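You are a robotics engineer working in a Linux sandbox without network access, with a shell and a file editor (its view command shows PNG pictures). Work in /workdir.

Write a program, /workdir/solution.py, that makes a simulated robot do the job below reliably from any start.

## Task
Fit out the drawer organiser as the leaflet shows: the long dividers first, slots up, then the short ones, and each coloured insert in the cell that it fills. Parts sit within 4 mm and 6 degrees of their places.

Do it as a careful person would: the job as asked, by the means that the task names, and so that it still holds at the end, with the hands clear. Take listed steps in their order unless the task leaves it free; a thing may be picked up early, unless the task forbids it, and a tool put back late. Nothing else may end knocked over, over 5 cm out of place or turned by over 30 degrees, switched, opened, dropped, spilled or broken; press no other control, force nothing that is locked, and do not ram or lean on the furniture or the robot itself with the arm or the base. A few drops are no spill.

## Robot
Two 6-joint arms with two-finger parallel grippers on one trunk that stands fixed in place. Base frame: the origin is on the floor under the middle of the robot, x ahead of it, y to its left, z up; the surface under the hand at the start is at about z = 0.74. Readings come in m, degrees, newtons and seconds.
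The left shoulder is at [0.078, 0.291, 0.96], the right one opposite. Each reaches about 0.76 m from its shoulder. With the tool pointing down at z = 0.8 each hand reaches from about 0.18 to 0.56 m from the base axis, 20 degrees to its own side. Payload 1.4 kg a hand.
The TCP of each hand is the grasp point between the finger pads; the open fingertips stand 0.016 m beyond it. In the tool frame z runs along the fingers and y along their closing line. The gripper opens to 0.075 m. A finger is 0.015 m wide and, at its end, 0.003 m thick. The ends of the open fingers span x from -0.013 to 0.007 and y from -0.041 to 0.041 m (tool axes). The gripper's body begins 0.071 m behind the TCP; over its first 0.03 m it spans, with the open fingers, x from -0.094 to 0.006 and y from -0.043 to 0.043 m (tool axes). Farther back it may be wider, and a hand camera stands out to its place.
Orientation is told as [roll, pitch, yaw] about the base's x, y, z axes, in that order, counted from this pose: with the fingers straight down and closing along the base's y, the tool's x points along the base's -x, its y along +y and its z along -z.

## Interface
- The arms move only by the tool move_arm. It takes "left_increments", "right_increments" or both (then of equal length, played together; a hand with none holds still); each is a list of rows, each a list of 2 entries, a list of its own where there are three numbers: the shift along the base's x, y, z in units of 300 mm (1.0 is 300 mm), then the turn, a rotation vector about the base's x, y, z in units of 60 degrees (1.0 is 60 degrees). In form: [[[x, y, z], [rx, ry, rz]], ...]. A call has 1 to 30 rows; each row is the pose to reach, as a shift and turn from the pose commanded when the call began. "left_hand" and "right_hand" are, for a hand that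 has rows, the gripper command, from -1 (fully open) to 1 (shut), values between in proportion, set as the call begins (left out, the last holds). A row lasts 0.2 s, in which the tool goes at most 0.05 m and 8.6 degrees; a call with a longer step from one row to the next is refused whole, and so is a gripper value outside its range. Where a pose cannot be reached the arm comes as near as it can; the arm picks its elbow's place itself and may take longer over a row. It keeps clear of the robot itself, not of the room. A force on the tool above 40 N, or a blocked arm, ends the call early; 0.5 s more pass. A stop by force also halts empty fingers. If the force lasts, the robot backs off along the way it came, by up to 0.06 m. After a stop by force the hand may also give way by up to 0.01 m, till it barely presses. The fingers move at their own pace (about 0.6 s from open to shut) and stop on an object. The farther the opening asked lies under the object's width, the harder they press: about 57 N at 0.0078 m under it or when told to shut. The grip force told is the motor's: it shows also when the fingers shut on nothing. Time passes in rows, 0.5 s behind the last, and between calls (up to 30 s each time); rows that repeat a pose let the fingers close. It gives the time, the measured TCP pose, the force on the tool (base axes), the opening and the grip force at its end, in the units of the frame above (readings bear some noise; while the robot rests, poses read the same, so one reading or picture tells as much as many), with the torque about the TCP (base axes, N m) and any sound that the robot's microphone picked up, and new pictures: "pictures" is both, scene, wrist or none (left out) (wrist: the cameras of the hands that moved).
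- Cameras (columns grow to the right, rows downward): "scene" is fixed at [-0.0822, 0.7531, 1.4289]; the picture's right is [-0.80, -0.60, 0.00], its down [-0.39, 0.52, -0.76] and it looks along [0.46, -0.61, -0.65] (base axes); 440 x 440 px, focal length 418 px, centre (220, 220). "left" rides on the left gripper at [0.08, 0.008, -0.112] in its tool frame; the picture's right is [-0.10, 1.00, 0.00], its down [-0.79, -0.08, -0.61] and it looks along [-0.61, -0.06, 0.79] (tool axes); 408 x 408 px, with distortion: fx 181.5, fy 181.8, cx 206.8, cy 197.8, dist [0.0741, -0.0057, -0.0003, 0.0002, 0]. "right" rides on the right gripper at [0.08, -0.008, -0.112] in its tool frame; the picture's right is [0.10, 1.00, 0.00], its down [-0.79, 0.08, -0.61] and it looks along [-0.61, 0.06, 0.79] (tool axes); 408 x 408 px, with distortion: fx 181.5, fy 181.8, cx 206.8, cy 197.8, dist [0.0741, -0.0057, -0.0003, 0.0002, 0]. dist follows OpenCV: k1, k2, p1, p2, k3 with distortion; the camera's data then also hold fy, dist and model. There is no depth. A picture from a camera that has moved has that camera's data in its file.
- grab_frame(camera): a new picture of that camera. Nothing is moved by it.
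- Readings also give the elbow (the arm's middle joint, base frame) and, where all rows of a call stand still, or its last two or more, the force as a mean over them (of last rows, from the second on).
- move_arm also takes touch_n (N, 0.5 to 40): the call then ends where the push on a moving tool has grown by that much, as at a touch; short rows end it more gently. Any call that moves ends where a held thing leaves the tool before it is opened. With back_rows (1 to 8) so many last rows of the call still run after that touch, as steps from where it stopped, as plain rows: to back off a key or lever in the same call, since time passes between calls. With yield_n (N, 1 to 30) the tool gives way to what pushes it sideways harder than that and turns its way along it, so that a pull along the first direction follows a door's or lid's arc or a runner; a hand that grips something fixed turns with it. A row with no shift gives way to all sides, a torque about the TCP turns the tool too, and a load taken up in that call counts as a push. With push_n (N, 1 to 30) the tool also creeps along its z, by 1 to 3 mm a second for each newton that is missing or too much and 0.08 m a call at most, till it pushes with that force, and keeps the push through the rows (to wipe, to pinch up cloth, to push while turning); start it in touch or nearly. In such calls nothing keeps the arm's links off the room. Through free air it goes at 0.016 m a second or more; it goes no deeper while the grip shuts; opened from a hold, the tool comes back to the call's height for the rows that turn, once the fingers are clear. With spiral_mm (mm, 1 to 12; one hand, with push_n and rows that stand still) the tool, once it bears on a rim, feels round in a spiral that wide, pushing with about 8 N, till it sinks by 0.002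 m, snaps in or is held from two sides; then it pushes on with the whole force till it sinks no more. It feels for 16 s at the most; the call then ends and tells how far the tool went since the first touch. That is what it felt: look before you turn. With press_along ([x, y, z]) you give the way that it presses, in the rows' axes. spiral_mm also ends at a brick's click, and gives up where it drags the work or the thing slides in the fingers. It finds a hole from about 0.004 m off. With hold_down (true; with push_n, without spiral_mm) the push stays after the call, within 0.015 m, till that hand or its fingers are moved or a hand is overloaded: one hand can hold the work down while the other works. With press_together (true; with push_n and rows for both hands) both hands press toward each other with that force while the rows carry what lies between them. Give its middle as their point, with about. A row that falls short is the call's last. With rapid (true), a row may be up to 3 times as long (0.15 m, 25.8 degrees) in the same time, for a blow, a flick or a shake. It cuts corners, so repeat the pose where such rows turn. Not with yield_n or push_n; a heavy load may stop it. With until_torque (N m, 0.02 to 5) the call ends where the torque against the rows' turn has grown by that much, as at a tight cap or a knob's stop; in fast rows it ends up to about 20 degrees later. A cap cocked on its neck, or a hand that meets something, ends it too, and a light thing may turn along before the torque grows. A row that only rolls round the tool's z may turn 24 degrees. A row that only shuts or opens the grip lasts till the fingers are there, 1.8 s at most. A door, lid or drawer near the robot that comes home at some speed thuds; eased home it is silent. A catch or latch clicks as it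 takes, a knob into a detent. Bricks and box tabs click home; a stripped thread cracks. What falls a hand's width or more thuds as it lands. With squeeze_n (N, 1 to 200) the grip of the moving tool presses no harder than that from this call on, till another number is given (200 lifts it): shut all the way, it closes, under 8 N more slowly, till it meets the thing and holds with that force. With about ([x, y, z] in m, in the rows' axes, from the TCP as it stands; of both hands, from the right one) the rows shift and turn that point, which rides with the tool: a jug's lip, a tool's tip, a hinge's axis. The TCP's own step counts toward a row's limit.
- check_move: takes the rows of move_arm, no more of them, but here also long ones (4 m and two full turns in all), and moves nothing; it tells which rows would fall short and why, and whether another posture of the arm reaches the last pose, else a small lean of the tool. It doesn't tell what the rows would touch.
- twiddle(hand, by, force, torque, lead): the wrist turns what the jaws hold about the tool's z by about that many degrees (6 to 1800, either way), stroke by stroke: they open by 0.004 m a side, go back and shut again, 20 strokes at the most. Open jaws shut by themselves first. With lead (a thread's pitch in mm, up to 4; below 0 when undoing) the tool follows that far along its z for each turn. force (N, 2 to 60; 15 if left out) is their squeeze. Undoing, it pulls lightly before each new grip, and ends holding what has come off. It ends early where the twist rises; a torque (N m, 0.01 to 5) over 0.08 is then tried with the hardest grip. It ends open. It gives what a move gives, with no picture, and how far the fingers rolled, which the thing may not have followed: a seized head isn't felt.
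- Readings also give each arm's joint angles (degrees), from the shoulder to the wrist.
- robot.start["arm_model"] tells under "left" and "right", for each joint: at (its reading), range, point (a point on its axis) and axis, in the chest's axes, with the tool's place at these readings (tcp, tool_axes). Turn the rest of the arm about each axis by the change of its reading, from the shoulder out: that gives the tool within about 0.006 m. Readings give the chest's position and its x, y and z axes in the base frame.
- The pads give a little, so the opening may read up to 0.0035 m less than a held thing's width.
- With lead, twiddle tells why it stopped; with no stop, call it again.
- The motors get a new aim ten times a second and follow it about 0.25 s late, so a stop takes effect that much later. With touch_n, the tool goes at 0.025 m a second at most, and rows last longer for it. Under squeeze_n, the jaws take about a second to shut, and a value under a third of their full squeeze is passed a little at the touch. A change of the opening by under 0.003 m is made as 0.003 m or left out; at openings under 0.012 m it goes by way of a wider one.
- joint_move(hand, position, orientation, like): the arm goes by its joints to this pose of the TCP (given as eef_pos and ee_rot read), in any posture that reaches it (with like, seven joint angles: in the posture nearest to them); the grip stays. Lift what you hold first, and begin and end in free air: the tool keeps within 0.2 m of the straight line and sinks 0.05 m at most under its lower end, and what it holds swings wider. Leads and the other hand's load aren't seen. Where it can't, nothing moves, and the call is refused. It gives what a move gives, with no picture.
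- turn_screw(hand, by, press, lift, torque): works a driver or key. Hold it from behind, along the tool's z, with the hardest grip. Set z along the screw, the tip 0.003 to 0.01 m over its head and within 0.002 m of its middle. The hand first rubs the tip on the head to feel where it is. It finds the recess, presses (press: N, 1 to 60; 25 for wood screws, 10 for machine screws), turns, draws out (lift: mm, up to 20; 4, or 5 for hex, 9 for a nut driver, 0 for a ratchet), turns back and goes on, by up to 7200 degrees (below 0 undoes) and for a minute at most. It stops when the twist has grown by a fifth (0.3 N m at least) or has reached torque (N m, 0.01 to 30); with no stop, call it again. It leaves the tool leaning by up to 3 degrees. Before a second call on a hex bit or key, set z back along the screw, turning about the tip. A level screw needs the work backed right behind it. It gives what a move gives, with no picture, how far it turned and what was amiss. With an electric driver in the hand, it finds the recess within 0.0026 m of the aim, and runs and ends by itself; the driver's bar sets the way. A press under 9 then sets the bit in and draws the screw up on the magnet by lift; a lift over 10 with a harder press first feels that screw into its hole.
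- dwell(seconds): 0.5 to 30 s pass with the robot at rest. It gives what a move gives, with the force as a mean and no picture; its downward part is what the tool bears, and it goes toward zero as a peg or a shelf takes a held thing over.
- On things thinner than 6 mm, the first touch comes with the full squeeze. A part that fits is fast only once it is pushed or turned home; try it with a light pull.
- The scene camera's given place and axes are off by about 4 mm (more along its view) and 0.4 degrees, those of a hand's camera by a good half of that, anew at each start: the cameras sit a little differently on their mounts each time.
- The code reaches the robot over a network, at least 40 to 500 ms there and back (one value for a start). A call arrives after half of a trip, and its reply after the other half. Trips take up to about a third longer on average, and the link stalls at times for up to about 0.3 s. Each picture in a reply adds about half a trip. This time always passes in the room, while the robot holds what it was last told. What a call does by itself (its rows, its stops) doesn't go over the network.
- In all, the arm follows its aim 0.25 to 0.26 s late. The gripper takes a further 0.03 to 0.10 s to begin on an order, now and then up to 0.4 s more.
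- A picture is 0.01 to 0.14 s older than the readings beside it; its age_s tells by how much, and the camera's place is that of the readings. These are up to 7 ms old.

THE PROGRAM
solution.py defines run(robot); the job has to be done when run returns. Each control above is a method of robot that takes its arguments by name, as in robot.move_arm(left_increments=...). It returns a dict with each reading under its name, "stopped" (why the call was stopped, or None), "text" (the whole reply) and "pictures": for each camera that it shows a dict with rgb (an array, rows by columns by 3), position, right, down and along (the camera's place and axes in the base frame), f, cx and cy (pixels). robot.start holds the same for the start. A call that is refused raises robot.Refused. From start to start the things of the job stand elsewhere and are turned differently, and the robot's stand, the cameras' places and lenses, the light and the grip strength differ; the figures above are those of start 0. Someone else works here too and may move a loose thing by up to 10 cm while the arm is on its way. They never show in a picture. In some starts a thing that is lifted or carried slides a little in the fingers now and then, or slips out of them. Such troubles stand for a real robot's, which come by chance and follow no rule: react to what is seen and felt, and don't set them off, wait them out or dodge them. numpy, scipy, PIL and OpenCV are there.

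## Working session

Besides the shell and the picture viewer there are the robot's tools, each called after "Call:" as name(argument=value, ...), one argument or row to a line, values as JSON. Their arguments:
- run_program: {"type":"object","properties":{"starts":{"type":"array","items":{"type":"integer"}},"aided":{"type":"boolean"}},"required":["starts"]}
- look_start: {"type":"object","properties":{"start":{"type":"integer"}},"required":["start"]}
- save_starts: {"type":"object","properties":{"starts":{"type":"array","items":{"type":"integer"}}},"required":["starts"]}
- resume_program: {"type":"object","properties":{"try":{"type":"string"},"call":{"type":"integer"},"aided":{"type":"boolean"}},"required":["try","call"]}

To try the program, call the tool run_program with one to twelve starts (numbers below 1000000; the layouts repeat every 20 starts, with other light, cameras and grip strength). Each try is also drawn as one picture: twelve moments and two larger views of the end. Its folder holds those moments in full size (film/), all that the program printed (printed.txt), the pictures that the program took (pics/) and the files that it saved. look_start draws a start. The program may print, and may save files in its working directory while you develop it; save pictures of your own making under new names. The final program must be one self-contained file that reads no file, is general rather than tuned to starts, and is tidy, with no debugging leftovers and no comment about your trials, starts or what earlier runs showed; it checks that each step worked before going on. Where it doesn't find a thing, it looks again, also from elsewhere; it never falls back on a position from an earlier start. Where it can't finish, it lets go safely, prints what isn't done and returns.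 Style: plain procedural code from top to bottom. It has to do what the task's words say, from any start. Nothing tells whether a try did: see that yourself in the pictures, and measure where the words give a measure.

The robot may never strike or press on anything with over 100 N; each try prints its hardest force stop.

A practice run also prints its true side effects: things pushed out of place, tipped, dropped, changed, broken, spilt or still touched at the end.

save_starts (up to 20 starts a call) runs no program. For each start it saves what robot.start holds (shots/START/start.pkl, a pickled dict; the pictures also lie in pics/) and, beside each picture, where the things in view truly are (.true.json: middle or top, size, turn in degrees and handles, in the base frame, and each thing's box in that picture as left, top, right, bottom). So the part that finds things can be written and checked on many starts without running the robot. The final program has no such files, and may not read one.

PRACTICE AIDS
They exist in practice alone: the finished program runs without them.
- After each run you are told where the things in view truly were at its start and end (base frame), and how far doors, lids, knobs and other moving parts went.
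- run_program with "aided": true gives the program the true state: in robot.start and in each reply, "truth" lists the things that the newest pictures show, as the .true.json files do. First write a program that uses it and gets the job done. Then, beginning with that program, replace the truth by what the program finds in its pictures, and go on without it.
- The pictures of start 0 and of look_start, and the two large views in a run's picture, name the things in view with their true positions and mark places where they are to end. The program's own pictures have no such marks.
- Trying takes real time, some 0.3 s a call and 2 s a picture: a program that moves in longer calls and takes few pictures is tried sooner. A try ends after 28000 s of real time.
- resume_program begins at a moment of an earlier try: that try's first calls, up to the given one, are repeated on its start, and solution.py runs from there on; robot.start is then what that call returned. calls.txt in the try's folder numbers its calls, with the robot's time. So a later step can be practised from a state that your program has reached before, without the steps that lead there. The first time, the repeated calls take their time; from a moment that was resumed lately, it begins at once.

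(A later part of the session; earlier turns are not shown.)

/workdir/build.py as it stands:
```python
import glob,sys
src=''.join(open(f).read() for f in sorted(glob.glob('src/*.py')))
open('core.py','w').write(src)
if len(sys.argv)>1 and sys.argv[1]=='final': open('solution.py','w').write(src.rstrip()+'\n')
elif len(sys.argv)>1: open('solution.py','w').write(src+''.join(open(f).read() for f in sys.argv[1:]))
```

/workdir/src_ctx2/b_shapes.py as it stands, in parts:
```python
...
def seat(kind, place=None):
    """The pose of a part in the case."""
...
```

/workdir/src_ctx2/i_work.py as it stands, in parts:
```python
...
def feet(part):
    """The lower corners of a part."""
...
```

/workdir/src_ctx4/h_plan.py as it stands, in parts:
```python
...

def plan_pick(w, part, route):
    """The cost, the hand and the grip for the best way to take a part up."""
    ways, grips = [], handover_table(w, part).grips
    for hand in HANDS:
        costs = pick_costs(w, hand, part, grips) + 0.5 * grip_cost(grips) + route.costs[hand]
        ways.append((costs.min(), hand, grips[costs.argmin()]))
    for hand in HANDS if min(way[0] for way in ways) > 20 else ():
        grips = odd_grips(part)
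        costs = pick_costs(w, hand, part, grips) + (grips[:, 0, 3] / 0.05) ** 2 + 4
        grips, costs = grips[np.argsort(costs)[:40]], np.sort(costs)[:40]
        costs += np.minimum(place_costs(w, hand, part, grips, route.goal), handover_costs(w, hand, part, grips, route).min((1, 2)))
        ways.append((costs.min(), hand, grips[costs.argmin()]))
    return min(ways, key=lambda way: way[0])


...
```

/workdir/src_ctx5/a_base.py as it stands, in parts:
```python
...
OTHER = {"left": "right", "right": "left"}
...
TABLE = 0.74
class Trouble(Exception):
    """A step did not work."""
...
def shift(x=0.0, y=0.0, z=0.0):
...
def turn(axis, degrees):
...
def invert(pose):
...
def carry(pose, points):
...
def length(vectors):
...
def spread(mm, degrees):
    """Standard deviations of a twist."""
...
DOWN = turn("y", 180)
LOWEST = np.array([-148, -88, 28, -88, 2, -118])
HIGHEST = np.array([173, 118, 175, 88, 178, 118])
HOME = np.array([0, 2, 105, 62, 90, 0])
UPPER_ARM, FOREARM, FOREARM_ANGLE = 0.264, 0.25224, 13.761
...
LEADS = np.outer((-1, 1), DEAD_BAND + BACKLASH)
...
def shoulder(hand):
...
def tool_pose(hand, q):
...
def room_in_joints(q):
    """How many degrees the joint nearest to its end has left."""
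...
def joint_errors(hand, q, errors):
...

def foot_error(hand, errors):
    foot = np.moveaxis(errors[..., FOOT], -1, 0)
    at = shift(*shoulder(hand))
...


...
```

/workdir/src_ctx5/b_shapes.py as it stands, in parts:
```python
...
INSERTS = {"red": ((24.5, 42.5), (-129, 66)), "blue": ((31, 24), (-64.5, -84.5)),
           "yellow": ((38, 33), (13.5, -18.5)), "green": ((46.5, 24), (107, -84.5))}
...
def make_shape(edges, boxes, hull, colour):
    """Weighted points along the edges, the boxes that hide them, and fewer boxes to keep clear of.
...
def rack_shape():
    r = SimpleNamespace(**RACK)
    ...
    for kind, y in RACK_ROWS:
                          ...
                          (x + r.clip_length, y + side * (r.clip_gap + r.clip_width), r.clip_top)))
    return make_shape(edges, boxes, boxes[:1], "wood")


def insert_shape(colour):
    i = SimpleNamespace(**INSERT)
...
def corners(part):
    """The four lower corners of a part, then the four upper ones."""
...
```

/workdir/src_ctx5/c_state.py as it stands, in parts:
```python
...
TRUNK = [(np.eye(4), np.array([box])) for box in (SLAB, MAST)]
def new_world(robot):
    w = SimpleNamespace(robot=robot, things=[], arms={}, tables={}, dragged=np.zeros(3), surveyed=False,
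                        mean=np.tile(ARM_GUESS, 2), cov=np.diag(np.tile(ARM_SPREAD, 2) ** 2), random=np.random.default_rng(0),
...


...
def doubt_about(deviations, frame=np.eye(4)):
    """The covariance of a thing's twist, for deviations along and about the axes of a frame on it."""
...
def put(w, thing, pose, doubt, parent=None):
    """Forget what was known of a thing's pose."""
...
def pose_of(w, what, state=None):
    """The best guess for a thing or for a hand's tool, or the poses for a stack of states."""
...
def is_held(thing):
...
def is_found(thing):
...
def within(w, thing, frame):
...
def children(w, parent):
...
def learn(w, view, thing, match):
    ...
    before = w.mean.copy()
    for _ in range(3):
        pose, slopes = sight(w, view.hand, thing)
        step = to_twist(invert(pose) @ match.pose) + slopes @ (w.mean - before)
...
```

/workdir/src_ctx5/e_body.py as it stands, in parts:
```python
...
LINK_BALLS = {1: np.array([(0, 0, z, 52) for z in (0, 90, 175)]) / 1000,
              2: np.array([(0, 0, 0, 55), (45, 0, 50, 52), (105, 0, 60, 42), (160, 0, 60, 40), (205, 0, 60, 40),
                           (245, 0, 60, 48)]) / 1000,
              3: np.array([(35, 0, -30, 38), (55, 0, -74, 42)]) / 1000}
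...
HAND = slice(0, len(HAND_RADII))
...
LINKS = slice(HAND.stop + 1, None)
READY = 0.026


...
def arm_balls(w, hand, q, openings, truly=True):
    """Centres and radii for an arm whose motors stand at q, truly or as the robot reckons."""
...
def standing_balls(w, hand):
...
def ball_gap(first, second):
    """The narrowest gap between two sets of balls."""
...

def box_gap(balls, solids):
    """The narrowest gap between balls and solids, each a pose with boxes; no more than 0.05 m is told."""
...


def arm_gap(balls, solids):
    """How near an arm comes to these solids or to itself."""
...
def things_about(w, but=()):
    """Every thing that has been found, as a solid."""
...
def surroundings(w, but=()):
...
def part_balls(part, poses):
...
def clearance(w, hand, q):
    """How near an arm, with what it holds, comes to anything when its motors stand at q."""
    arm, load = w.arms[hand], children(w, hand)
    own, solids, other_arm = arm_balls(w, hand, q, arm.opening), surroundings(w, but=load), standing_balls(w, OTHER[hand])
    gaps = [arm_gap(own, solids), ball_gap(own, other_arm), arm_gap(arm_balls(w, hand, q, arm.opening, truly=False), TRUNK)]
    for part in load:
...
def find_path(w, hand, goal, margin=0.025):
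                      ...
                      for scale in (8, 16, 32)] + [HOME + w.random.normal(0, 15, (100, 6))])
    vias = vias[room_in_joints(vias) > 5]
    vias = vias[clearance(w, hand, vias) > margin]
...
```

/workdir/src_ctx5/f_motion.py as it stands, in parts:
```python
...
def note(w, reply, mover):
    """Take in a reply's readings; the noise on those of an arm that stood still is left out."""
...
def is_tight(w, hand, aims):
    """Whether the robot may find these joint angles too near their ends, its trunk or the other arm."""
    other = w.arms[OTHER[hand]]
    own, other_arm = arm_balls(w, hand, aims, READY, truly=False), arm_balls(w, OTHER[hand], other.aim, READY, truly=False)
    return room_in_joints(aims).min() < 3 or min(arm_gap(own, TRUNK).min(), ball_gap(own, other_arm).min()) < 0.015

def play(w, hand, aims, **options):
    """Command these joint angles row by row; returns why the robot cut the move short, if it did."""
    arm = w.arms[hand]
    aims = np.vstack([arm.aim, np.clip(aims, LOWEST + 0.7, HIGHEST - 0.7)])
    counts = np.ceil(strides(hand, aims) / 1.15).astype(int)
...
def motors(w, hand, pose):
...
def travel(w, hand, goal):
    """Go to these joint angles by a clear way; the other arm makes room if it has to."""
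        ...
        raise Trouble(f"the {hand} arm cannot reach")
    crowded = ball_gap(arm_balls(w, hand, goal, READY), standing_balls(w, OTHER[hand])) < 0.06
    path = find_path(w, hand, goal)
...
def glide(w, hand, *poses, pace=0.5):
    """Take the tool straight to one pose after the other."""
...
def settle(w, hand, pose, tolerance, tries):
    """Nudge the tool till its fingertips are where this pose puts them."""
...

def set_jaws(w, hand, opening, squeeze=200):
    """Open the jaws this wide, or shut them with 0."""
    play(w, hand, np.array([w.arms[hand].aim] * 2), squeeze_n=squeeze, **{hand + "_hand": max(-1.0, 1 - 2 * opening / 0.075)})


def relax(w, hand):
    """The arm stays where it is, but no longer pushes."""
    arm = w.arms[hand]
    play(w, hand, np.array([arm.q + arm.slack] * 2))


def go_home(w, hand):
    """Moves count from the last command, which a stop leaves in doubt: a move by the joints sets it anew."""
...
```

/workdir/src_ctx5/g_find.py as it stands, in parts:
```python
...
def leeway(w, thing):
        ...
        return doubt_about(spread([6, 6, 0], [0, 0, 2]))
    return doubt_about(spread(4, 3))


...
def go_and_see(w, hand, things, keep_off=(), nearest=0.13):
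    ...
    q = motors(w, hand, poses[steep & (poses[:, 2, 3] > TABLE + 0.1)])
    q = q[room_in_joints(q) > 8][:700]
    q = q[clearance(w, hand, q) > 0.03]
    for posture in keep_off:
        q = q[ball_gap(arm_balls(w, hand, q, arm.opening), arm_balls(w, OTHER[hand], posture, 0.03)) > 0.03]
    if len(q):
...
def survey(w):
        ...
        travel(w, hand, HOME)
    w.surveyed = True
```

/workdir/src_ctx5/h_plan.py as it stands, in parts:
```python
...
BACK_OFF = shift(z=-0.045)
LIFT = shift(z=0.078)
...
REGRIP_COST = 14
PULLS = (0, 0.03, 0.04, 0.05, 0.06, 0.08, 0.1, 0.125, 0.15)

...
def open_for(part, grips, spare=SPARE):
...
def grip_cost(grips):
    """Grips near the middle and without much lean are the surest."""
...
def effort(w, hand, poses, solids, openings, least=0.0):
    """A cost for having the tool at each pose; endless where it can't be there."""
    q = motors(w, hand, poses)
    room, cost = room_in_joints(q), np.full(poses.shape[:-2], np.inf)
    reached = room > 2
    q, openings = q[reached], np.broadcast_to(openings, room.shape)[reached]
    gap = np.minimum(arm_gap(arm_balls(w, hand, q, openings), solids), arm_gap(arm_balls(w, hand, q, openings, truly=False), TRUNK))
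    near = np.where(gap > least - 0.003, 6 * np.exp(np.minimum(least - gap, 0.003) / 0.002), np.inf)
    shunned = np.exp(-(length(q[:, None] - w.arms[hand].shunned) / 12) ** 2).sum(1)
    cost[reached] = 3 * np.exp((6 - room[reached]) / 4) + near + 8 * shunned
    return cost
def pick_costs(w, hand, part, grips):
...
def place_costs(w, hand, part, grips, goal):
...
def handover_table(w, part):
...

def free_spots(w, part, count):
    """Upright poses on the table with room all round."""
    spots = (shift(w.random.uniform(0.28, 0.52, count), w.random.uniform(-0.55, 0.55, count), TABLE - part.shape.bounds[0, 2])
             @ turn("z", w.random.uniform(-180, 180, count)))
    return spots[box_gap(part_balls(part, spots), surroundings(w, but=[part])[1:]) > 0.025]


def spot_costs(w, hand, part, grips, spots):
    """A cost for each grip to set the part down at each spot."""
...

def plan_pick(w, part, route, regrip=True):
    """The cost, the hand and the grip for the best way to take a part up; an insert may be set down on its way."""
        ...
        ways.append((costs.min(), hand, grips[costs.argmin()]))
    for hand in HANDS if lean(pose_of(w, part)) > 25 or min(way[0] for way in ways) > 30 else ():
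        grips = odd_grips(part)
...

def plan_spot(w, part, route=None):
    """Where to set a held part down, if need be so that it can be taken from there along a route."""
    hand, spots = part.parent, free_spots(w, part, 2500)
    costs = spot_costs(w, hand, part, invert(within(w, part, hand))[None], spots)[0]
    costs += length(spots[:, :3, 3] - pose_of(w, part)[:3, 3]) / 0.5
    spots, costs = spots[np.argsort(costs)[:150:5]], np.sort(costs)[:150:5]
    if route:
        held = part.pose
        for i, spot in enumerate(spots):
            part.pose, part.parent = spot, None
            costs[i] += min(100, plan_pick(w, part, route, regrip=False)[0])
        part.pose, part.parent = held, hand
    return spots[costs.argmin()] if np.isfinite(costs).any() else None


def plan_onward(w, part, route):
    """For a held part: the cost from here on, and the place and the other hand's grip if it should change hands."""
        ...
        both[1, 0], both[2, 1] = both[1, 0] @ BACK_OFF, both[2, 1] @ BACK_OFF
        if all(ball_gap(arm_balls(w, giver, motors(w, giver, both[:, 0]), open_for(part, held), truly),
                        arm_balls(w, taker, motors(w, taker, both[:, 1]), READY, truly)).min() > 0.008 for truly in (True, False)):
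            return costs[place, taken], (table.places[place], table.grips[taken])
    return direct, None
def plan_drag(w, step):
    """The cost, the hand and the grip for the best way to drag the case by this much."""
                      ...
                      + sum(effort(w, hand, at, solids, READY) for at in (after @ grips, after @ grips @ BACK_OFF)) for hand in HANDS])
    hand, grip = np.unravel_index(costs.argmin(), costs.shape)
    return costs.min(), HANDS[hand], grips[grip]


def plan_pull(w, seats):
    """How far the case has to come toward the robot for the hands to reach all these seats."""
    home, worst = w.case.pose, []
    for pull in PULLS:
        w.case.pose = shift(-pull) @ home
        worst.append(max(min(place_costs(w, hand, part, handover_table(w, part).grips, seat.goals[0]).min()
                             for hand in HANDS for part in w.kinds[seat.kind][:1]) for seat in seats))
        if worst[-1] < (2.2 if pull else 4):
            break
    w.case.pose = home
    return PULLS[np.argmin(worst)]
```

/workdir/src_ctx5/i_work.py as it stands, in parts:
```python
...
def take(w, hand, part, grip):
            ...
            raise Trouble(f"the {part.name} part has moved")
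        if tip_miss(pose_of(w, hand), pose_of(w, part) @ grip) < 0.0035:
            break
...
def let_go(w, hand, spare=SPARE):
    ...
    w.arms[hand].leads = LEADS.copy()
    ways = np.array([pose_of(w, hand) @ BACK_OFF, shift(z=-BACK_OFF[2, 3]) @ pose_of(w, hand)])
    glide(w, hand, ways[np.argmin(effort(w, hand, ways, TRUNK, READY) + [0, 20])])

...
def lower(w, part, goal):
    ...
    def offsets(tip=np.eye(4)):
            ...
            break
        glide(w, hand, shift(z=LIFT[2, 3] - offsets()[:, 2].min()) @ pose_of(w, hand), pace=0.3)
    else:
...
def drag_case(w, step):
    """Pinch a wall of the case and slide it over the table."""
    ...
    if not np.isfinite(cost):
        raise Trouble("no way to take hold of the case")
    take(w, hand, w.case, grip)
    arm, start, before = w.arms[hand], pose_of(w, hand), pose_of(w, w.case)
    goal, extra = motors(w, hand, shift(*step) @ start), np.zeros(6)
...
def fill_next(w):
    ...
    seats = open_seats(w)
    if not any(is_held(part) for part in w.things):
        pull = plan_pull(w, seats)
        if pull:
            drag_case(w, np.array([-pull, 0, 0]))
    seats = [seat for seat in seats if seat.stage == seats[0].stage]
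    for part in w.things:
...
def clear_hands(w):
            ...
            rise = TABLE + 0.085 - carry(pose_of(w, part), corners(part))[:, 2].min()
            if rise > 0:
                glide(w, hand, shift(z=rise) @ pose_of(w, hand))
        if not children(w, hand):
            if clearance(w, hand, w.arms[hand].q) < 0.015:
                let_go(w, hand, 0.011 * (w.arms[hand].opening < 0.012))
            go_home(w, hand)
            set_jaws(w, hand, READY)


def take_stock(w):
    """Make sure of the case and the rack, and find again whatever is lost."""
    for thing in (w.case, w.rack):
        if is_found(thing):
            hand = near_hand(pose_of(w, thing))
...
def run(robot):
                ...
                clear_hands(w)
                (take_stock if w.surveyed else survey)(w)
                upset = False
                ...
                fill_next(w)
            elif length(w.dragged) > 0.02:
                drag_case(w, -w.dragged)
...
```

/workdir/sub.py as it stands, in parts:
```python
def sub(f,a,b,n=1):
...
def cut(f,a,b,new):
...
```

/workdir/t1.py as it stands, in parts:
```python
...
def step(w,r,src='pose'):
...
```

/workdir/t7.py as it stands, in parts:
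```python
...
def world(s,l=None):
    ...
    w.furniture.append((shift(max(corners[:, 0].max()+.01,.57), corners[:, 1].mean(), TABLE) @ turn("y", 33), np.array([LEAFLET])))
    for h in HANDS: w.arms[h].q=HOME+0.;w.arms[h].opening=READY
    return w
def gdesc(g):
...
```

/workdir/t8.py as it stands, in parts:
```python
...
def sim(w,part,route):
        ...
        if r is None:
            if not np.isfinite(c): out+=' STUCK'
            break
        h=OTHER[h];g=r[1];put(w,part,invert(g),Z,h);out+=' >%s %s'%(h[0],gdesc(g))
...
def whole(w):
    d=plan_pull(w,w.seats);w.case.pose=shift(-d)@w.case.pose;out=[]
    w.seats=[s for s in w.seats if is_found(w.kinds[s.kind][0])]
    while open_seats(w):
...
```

View /workdir/v/a.png

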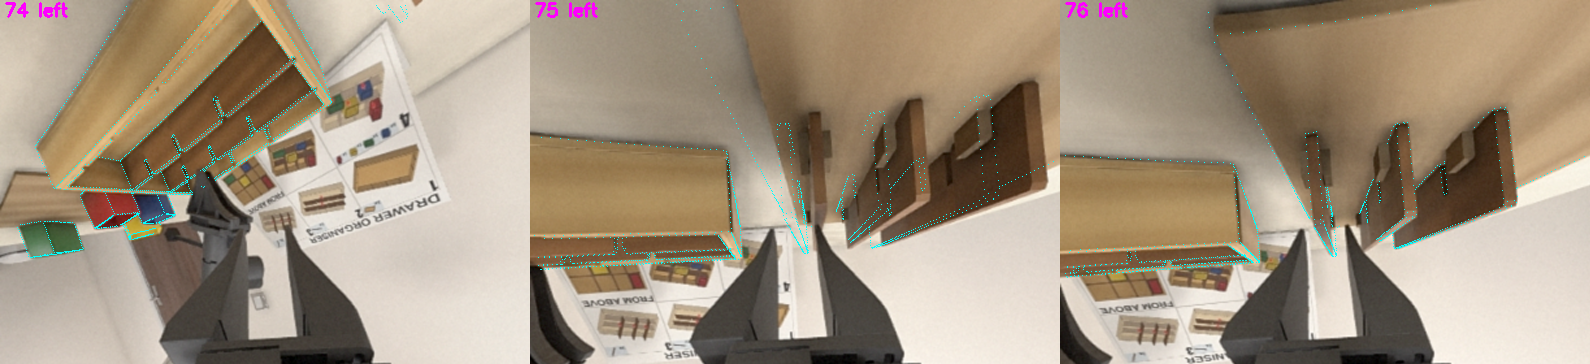

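```bash
cd /workdir && cat > e1.py <<'E'
from sub import *
sub('src/a_base.py','LOWEST = np.array([-148, -88, 28, -88, 2, -118])','LOWEST = np.array([-148, -88, 20, -88, 2, -118])')
sub('src/a_base.py','HOME = np.array','STRAIGHT_ELBOW, BENT_WRIST = 34, 84\nHOME = np.array')
sub('src/a_base.py','''def foot_error(hand, errors):''','''def ease(hand, q, errors):
    """Like the room in the joints, by the read and the true angles, and short of a straight elbow or a much bent wrist."""
    both = np.array([q, q + joint_errors(hand, q, errors)])
    return np.fmin(room_in_joints(both), np.minimum(both[..., 2] - STRAIGHT_ELBOW, BENT_WRIST - both[..., 3])).min(0)


def foot_error(hand, errors):''')
sub('src/b_shapes.py','''    return make_shape(edges, boxes, boxes[:1], "wood")


def insert''','''    return make_shape(edges, boxes, boxes[:1] + [(np.add(low, (0, 0, 4)), np.add(high, (0, 0, 4))) for low, high in boxes[1:]], "wood")


def insert''')
sub('src/c_state.py','dragged=np.zeros(3), surveyed=False,','dragged=np.zeros(3), area=None,')
# arm to arm
sub('src/e_body.py','''READY = 0.026
''','''BERTH = np.r_[np.zeros(HAND.stop - 1), 0.005, [0.014] * sum(len(balls) for balls in LINK_BALLS.values())]
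READY = 0.026
''')
sub('src/e_body.py','''def box_gap(balls, solids):''','''def arms_gap(w, hand, q, opening, other_q, other_opening):
    """The gap between the two arms, truly or as the robot reckons; it gives links and cameras a wide berth."""
    true, reckoned = ([arm_balls(w, hand, q, opening, truly), arm_balls(w, OTHER[hand], other_q, other_opening, truly)]
                      for truly in (True, False))
    return np.minimum(ball_gap(*true), ball_gap(*[(centres, radii + BERTH) for centres, radii in reckoned]))


def box_gap(balls, solids):''')
sub('src/e_body.py','''    arm, load = w.arms[hand], children(w, hand)
''','''    arm, other, load = w.arms[hand], w.arms[OTHER[hand]], children(w, hand)
''')
sub('src/e_body.py','''    gaps = [arm_gap(own, solids), ball_gap(own, other_arm), arm_gap(arm_balls(w, hand, q, arm.opening, truly=False), TRUNK)]''',
'''    gaps = [arm_gap(own, solids), arms_gap(w, hand, q, arm.opening, other.q, other.opening),
            arm_gap(arm_balls(w, hand, q, arm.opening, truly=False), TRUNK)]''')
sub('src/e_body.py','vias = vias[room_in_joints(vias) > 5]','vias = vias[ease(hand, vias, w.mean[w.arms[hand].slot]) > 2]')
cut('src/f_motion.py','    other = w.arms[OTHER[hand]]\n    own, other_arm','\n\n\ndef play','''    opening, other = w.arms[hand].opening, w.arms[OTHER[hand]]
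    return (room_in_joints(aims).min() < 3 or arm_gap(arm_balls(w, hand, aims, opening, truly=False), TRUNK).min() < 0.02
            or arms_gap(w, hand, aims, opening, other.aim, other.opening).min() < 0.03)''')
sub('src/f_motion.py','''crowded = ball_gap(arm_balls(w, hand, goal, READY), standing_balls(w, OTHER[hand])) < 0.06''','''crowded = arms_gap(w, hand, goal, READY, w.arms[OTHER[hand]].q, READY) < 0.04''')
cut('src/f_motion.py','def set_jaws','def relax','''def set_jaws(w, hand, opening, squeeze=200):
    """Open the jaws this wide, or shut them with 0."""
    arm = w.arms[hand]
    before = arm.opening
    play(w, hand, np.array([arm.aim] * 2), squeeze_n=squeeze, **{hand + "_hand": max(-1.0, 1 - 2 * opening / 0.075)})
    if 0 < opening < min(before, arm.opening) - 0.005:
        set_jaws(w, hand, before)
        raise Trouble(f"something is between the {hand} fingers")


''')
cut('src/f_motion.py','def go_home',None,'''def lift(w, hand, rise, pace=0.5):
    """Raise the tool; an arm that is stretched too far for that draws it in as well."""
    pose = pose_of(w, hand)
    ways = shift(*np.outer((shoulder(hand) - pose[:3, 3])[:2], [0, 0.02, 0.05, 0.1]), rise) @ pose
    glide(w, hand, ways[np.argmax(room_in_joints(motors(w, hand, ways)) > 0)], pace=pace)


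def reset_aim(w, hand):
    """Moves count from the last command, which a stop leaves in doubt: a move by the joints sets it anew."""
    arm = w.arms[hand]
    pose = tool_pose(hand, arm.q)
    try:
        reply = w.robot.joint_move(hand=hand, position=pose[:3, 3].tolist(), like=np.insert(arm.q, 2, 0).tolist(),
                                   orientation=Rotation.from_matrix((pose @ DOWN)[:3, :3]).as_euler("xyz", degrees=True).tolist())
    except w.robot.Refused:
        return
    arm.aim, arm.leads = arm.q, LEADS.copy()
    note(w, reply, hand)


''')
# finding
sub('src/g_find.py','''    return doubt_about(spread(4, 3))
''','''    if thing.parent is w.rack:
        return doubt_about(spread([6, 0.5, 0.3], [1.5, 0.1, 0.2]))
    return doubt_about(spread(4, 3))
''')
sub('src/g_find.py','q = q[room_in_joints(q) > 8][:700]','q = q[ease(hand, q, w.mean[arm.slot]) > 7][:700]')
sub('src/g_find.py','q = q[ball_gap(arm_balls(w, hand, q, arm.opening), arm_balls(w, OTHER[hand], posture, 0.03)) > 0.03]','q = q[arms_gap(w, hand, q, arm.opening, posture, READY) > 0.025]')
sub('src/g_find.py','''    w.surveyed = True
''','''    feet = np.vstack([carry(pose_of(w, thing), corners(thing))[:, :2] for thing in w.things])
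    w.area = np.array([feet.min(0), feet.max(0)])
''')
# planning
sub('src/h_plan.py','PULLS = (0, 0.03, 0.04, 0.05, 0.06, 0.08, 0.1, 0.125, 0.15)','PULLS = np.array([0, 0.03, 0.045, 0.06, 0.08, 0.1])')
cut('src/h_plan.py','    q = motors(w, hand, poses)\n    room, cost','    gap = np.minimum(arm_gap','''    q, cost = motors(w, hand, poses), np.full(poses.shape[:-2], np.inf)
    reached = room_in_joints(q) > 2
    q, openings = q[reached], np.broadcast_to(openings, reached.shape)[reached]
''')
sub('src/h_plan.py','3 * np.exp((6 - room[reached]) / 4)','3 * np.exp((6 - ease(hand, q, w.mean[w.arms[hand].slot])) / 4)')
cut('src/h_plan.py','def free_spots','def spot_costs','''def free_spots(w, part, count):
    """Upright poses with room all round, on the stretch of the table that is known to be there."""
    x, y = w.random.uniform(np.maximum(w.area[0] + 0.02, (0.24, -0.55)), np.minimum(w.area[1] - 0.02, 0.55), (count, 2)).T
    spots = shift(x, y, TABLE - part.shape.bounds[0, 2]) @ turn("z", w.random.uniform(-180, 180, count))
    return spots[box_gap(part_balls(part, spots), surroundings(w, but=[part])[1:]) > 0.012]


''')
cut('src/h_plan.py','def plan_pick','    for hand in HANDS if lean','''def plan_pick(w, part, route):
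    """The cost, the hand and the grip for the best way to take a part up; an insert may be set down on its way."""
    ways, grips, regrip = [], handover_table(w, part).grips, part.name in INSERTS
    for hand in HANDS:
        onward = np.minimum(route.costs[hand], REGRIP_COST + 2 * grip_cost(grips) if regrip else np.inf)
        costs = pick_costs(w, hand, part, grips) + 0.5 * grip_cost(grips) + onward
        ways.append((costs.min(), hand, grips[costs.argmin()]))
''')
cut('src/h_plan.py','def plan_spot','def plan_onward','''def plan_spot(w, part, route=None):
    """Where to set a held part down, if need be so that it can be taken from there along a route."""
    spots, grips = free_spots(w, part, 10000), handover_table(w, part).grips
    costs = spot_costs(w, part.parent, part, invert(within(w, part, part.parent))[None], spots)[0]
    spots, costs = spots[costs < 40][:1500], costs[costs < 40][:1500]
    costs += length(spots[:, :3, 3] - pose_of(w, part)[:3, 3]) / 0.5
    if route and len(spots):
        best = {hand: np.argsort(route.costs[hand])[:16] for hand in HANDS}
        onward = [spot_costs(w, hand, part, grips[best[hand]], spots) + route.costs[hand][best[hand], None] for hand in HANDS]
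        costs += np.minimum(np.min(onward, (0, 1)), 100)
    return spots[costs.argmin()] if len(spots) else None


''')
cut('src/h_plan.py','        if all(ball_gap(arm_balls(w, giver','            return costs[place, taken]','''        if arms_gap(w, giver, motors(w, giver, both[:, 0]), open_for(part, held), motors(w, taker, both[:, 1]), READY).min() > 0.008:
''')
sub('src/h_plan.py','''    hand, grip = np.unravel_index(costs.argmin(), costs.shape)
''','''    costs[[bool(children(w, hand)) for hand in HANDS]] = np.inf
    hand, grip = np.unravel_index(costs.argmin(), costs.shape)
''')
cut('src/h_plan.py','def plan_pull',None,'''def plan_pull(w, seats):
    """How far the case should come toward the robot for the hands to reach these seats with ease."""
    home, others, totals = w.case.pose, things_about(w, but=[w.case] + children(w, w.case)), []
    parts = [w.kinds[seat.kind][0] for seat in seats]
    picks = {(part.name, hand): np.minimum(pick_costs(w, hand, part, handover_table(w, part).grips) - 1, REGRIP_COST)
             for part in parts for hand in HANDS if part.name in INSERTS and not is_held(part)}
    for pull in PULLS[PULLS <= max(0, 0.13 - length(w.dragged))]:
        w.case.pose = shift(-pull) @ home
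        if pull and (min(totals) < 2 or box_gap(part_balls(w.case, pose_of(w, w.case)), others) < 0.005):
            break
        costs = [min((picks.get((part.name, hand), 0) + place_costs(w, hand, part, handover_table(w, part).grips, goal)).min()
                     for hand in HANDS for goal in seat.goals) for part, seat in zip(parts, seats)]
        totals.append(np.clip(costs, 2, 100).sum() - 2 * len(seats) + (2 + 20 * pull) * (pull > 0))
    w.case.pose = home
    return np.array([-PULLS[np.argmin(totals)], 0, 0])


''')
# work
sub('src/i_work.py','''    for _ in range(3):
        settle(w, hand, pose_of(w, part) @ grip, 0.002, tries=3)''','''    for tolerance in (0.0035, 0.005, 0.006):
        settle(w, hand, pose_of(w, part) @ grip, 0.002, tries=3)''')
sub('src/i_work.py','pose_of(w, part) @ grip) < 0.0035:','pose_of(w, part) @ grip) < tolerance:')
sub('src/i_work.py','''    ways = np.array([pose_of(w, hand) @ BACK_OFF, shift(z=-BACK_OFF[2, 3]) @ pose_of(w, hand)])
''','''    back = BACK_OFF[2, 3] * (2 if w.arms[hand].opening > 0.045 else 1)
    ways = np.array([pose_of(w, hand) @ shift(z=back), shift(z=-back) @ pose_of(w, hand)])
''')
sub('src/i_work.py','''        glide(w, hand, shift(z=LIFT[2, 3] - offsets()[:, 2].min()) @ pose_of(w, hand), pace=0.3)''','''        lift(w, hand, LIFT[2, 3] - offsets()[:, 2].min(), pace=0.3)''')
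sub('src/i_work.py','''        raise Trouble("no way to take hold of the case")
''','''        raise Trouble("no way to take hold of the case")
    travel(w, OTHER[hand], HOME)
''')
cut('src/i_work.py','    if not any(is_held(part) for part in w.things):\n        pull','    seats = [seat for seat in seats if seat.stage','''    step = plan_pull(w, seats)
    if step.any() and np.isfinite(plan_drag(w, step)[0]):
        drag_case(w, step)
''')
cut('src/i_work.py','            if rise > 0:','\n\n\ndef take_stock','''            if rise > 0:
                lift(w, hand, rise)
        if not children(w, hand):
            if clearance(w, hand, w.arms[hand].q) < 0.015:
                let_go(w, hand, 0.011 * (w.arms[hand].opening < 0.012))
            travel(w, hand, HOME)
            set_jaws(w, hand, READY)
        reset_aim(w, hand)''')
sub('src/i_work.py','(take_stock if w.surveyed else survey)(w)','(survey if w.area is None else take_stock)(w)')
sub('src/i_work.py','length(w.dragged) > 0.02','length(w.dragged) > 0.03',2)
sub('t7.py',"    for h in HANDS: w.arms[h].q=HOME+0.","    feet=np.vstack([carry(pose_of(w,t),core.corners(t))[:,:2] for t in w.things if is_found(t)]);w.area=np.array([feet.min(0),feet.max(0)])\n    for h in HANDS: w.arms[h].q=HOME+0.")
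sub('t8.py',"d=plan_pull(w,w.seats);w.case.pose=shift(-d)@w.case.pose;out=[]\n    w.seats=[s for s in w.seats if is_found(w.kinds[s.kind][0])]","w.seats=[s for s in w.seats if is_found(w.kinds[s.kind][0])];d=-plan_pull(w,w.seats)[0];w.case.pose=shift(-d)@w.case.pose;out=[]")
sub('t8.py',"""            if not np.isfinite(c): out+=' STUCK'
""","""            if part.name in INSERTS and c>21 and k<2:
                s=plan_spot(w,part,route)
                if s is None: return out+' NOSPOT'
                put(w,part,s,Z);c,h,g=plan_pick(w,part,route);out+=' SET(%.2f,%.2f) %.1f %s %s'%(*s[:2,3],c,h[0],gdesc(g));put(w,part,invert(g),Z,h);continue
            if not np.isfinite(c): out+=' STUCK'
""")
E
python3 e1.py && python3 build.py && (python3 t8.py 0 1 2 3 4 5 6 7 8 9 > o1.txt 2>&1 & python3 t8.py 10 11 12 13 14 15 16 17 18 19 > o2.txt 2>&1; wait; cat o1.txt o2.txt | sed -E 's/ -?[0-9]+,-?[0-9]+\/-?[0-9]+:-?[0-9]+//g')
```

```text
0 pull 0.0 15s l:0.1 l | l:6.8 l | s:10.2 l >r >l | s:0.3 l | s:0.4 l | r:1.7 l | b:1.4 r | y:1.0 r | g:0.6 r
1 pull 0.0 15s l:0.9 l | l:9.0 l >r | s:0.5 l | s:1.3 l | s:7.1 l >r | r:1.3 r | b:0.8 r | y:1.5 r | g:0.8 r
2 pull 0.06 22s l:5.8 l >r | l:3.1 l | s:6.3 l >r | s:8.1 l >r | s:8.4 l >r | r:0.9 r | b:2.0 r | y:11.7 r | g:1.3 r
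3 pull 0.0 21s l:7.8 l >r | l:0.3 l | s:0.3 l | s:0.4 l | s:6.9 l >r | r:1.6 r | b:0.8 r | y:1.0 r | g:0.6 r
4 pull 0.0 21s l:0.1 l | l:7.8 l >r >l | s:0.1 l | s:1.7 l | s:1.1 l | r:0.9 r | b:0.8 r | y:1.0 r | g:1.0 r
5 pull 0.0 22s l:5.3 l | l:0.2 l | s:6.4 l >r | s:6.2 l >r | s:0.2 l | r:0.8 r | b:0.9 r | y:1.2 r | g:2.2 r
6 pull 0.08 22s l:0.2 l | l:5.8 l >r | s:0.9 l | s:0.4 l | s:11.2 l >r >l | r:2.0 r | b:2.0 r | y:1.4 r | g:0.9 r
7 pull 0.0 17s l:0.2 l | l:5.8 l >r | s:2.0 l | s:0.9 l | s:8.2 l >r | r:1.6 r | b:1.3 r | y:1.1 r | g:0.7 r
8 pull 0.0 18s l:1.4 l | l:9.9 l >r | s:0.7 l | s:1.3 l | s:6.1 l >r | r:2.2 r | b:0.8 r | y:1.0 r | g:0.7 r
9 pull 0.0 19s l:4.4 l | l:0.1 l | s:0.1 l | s:11.0 l >r >l | s:11.0 l >r >l | r:0.8 r | b:0.7 r | y:1.0 r | g:1.4 r
10 pull 0.045 17s l:5.8 l >r | l:2.8 l | s:6.6 l >r | s:8.4 l >r | s:8.2 l >r | r:0.9 r | b:1.8 r | y:2.3 r | g:1.2 r
11 pull 0.0 15s l:0.2 l | l:6.4 l >r | s:2.0 r | s:0.7 l | s:0.4 l | r:1.0 r | b:0.8 r | y:1.1 r | g:0.7 r
12 pull 0.03 23s l:8.0 l >r | l:1.1 l | s:0.4 l | s:0.4 l | s:6.1 l >r | r:2.1 r | b:1.2 r | y:1.0 r | g:0.6 r
13 pull 0.0 20s l:0.2 l | l:8.5 l >r | s:0.4 l | s:0.4 l | s:7.1 l >r | r:1.7 l | b:0.9 r | y:1.0 r | g:0.7 r
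14 pull 0.0 21s l:4.2 l | l:2.3 l | s:0.4 l | s:0.4 l | s:6.2 l >r | r:1.4 l | b:1.6 r | y:1.5 r | g:1.7 r
15 pull 0.0 21s l:7.8 l >r | l:1.4 l | s:0.4 l | s:0.6 l | s:6.1 l >r | r:2.1 r | b:1.0 r | y:1.7 r | g:0.7 r
16 pull 0.0 18s l:6.8 l >r | l:1.6 l | s:0.4 l | s:0.9 l | s:6.1 l >r | r:1.1 r | b:1.1 r | y:1.4 r | g:0.8 r
17 pull 0.06 19s l:8.4 l | l:0.9 l | s:0.4 l | s:0.4 l | s:6.1 l >r | r:3.6 l | b:2.1 r | y:1.5 r | g:1.3 r
18 pull 0.06 19s l:0.1 l | l:9.2 l | s:10.1 l >r >l | s:0.3 l | s:0.4 l | r:2.7 r | b:0.8 r | y:0.9 r | g:0.6 r
19 pull 0.03 24s l:9.4 l >r | l:0.5 l | s:6.1 l >r | s:6.1 l >r | s:0.5 l | r:0.7 r | b:1.1 r | y:1.2 r | g:14.4 r SET(0.31,-0.23) 2.8 l
```

```bash
cd /workdir
python3 build.py dev_common.py dev_run.py && python3 -m pyflakes core.py
```

```text
python3.13: No module named pyflakes
```

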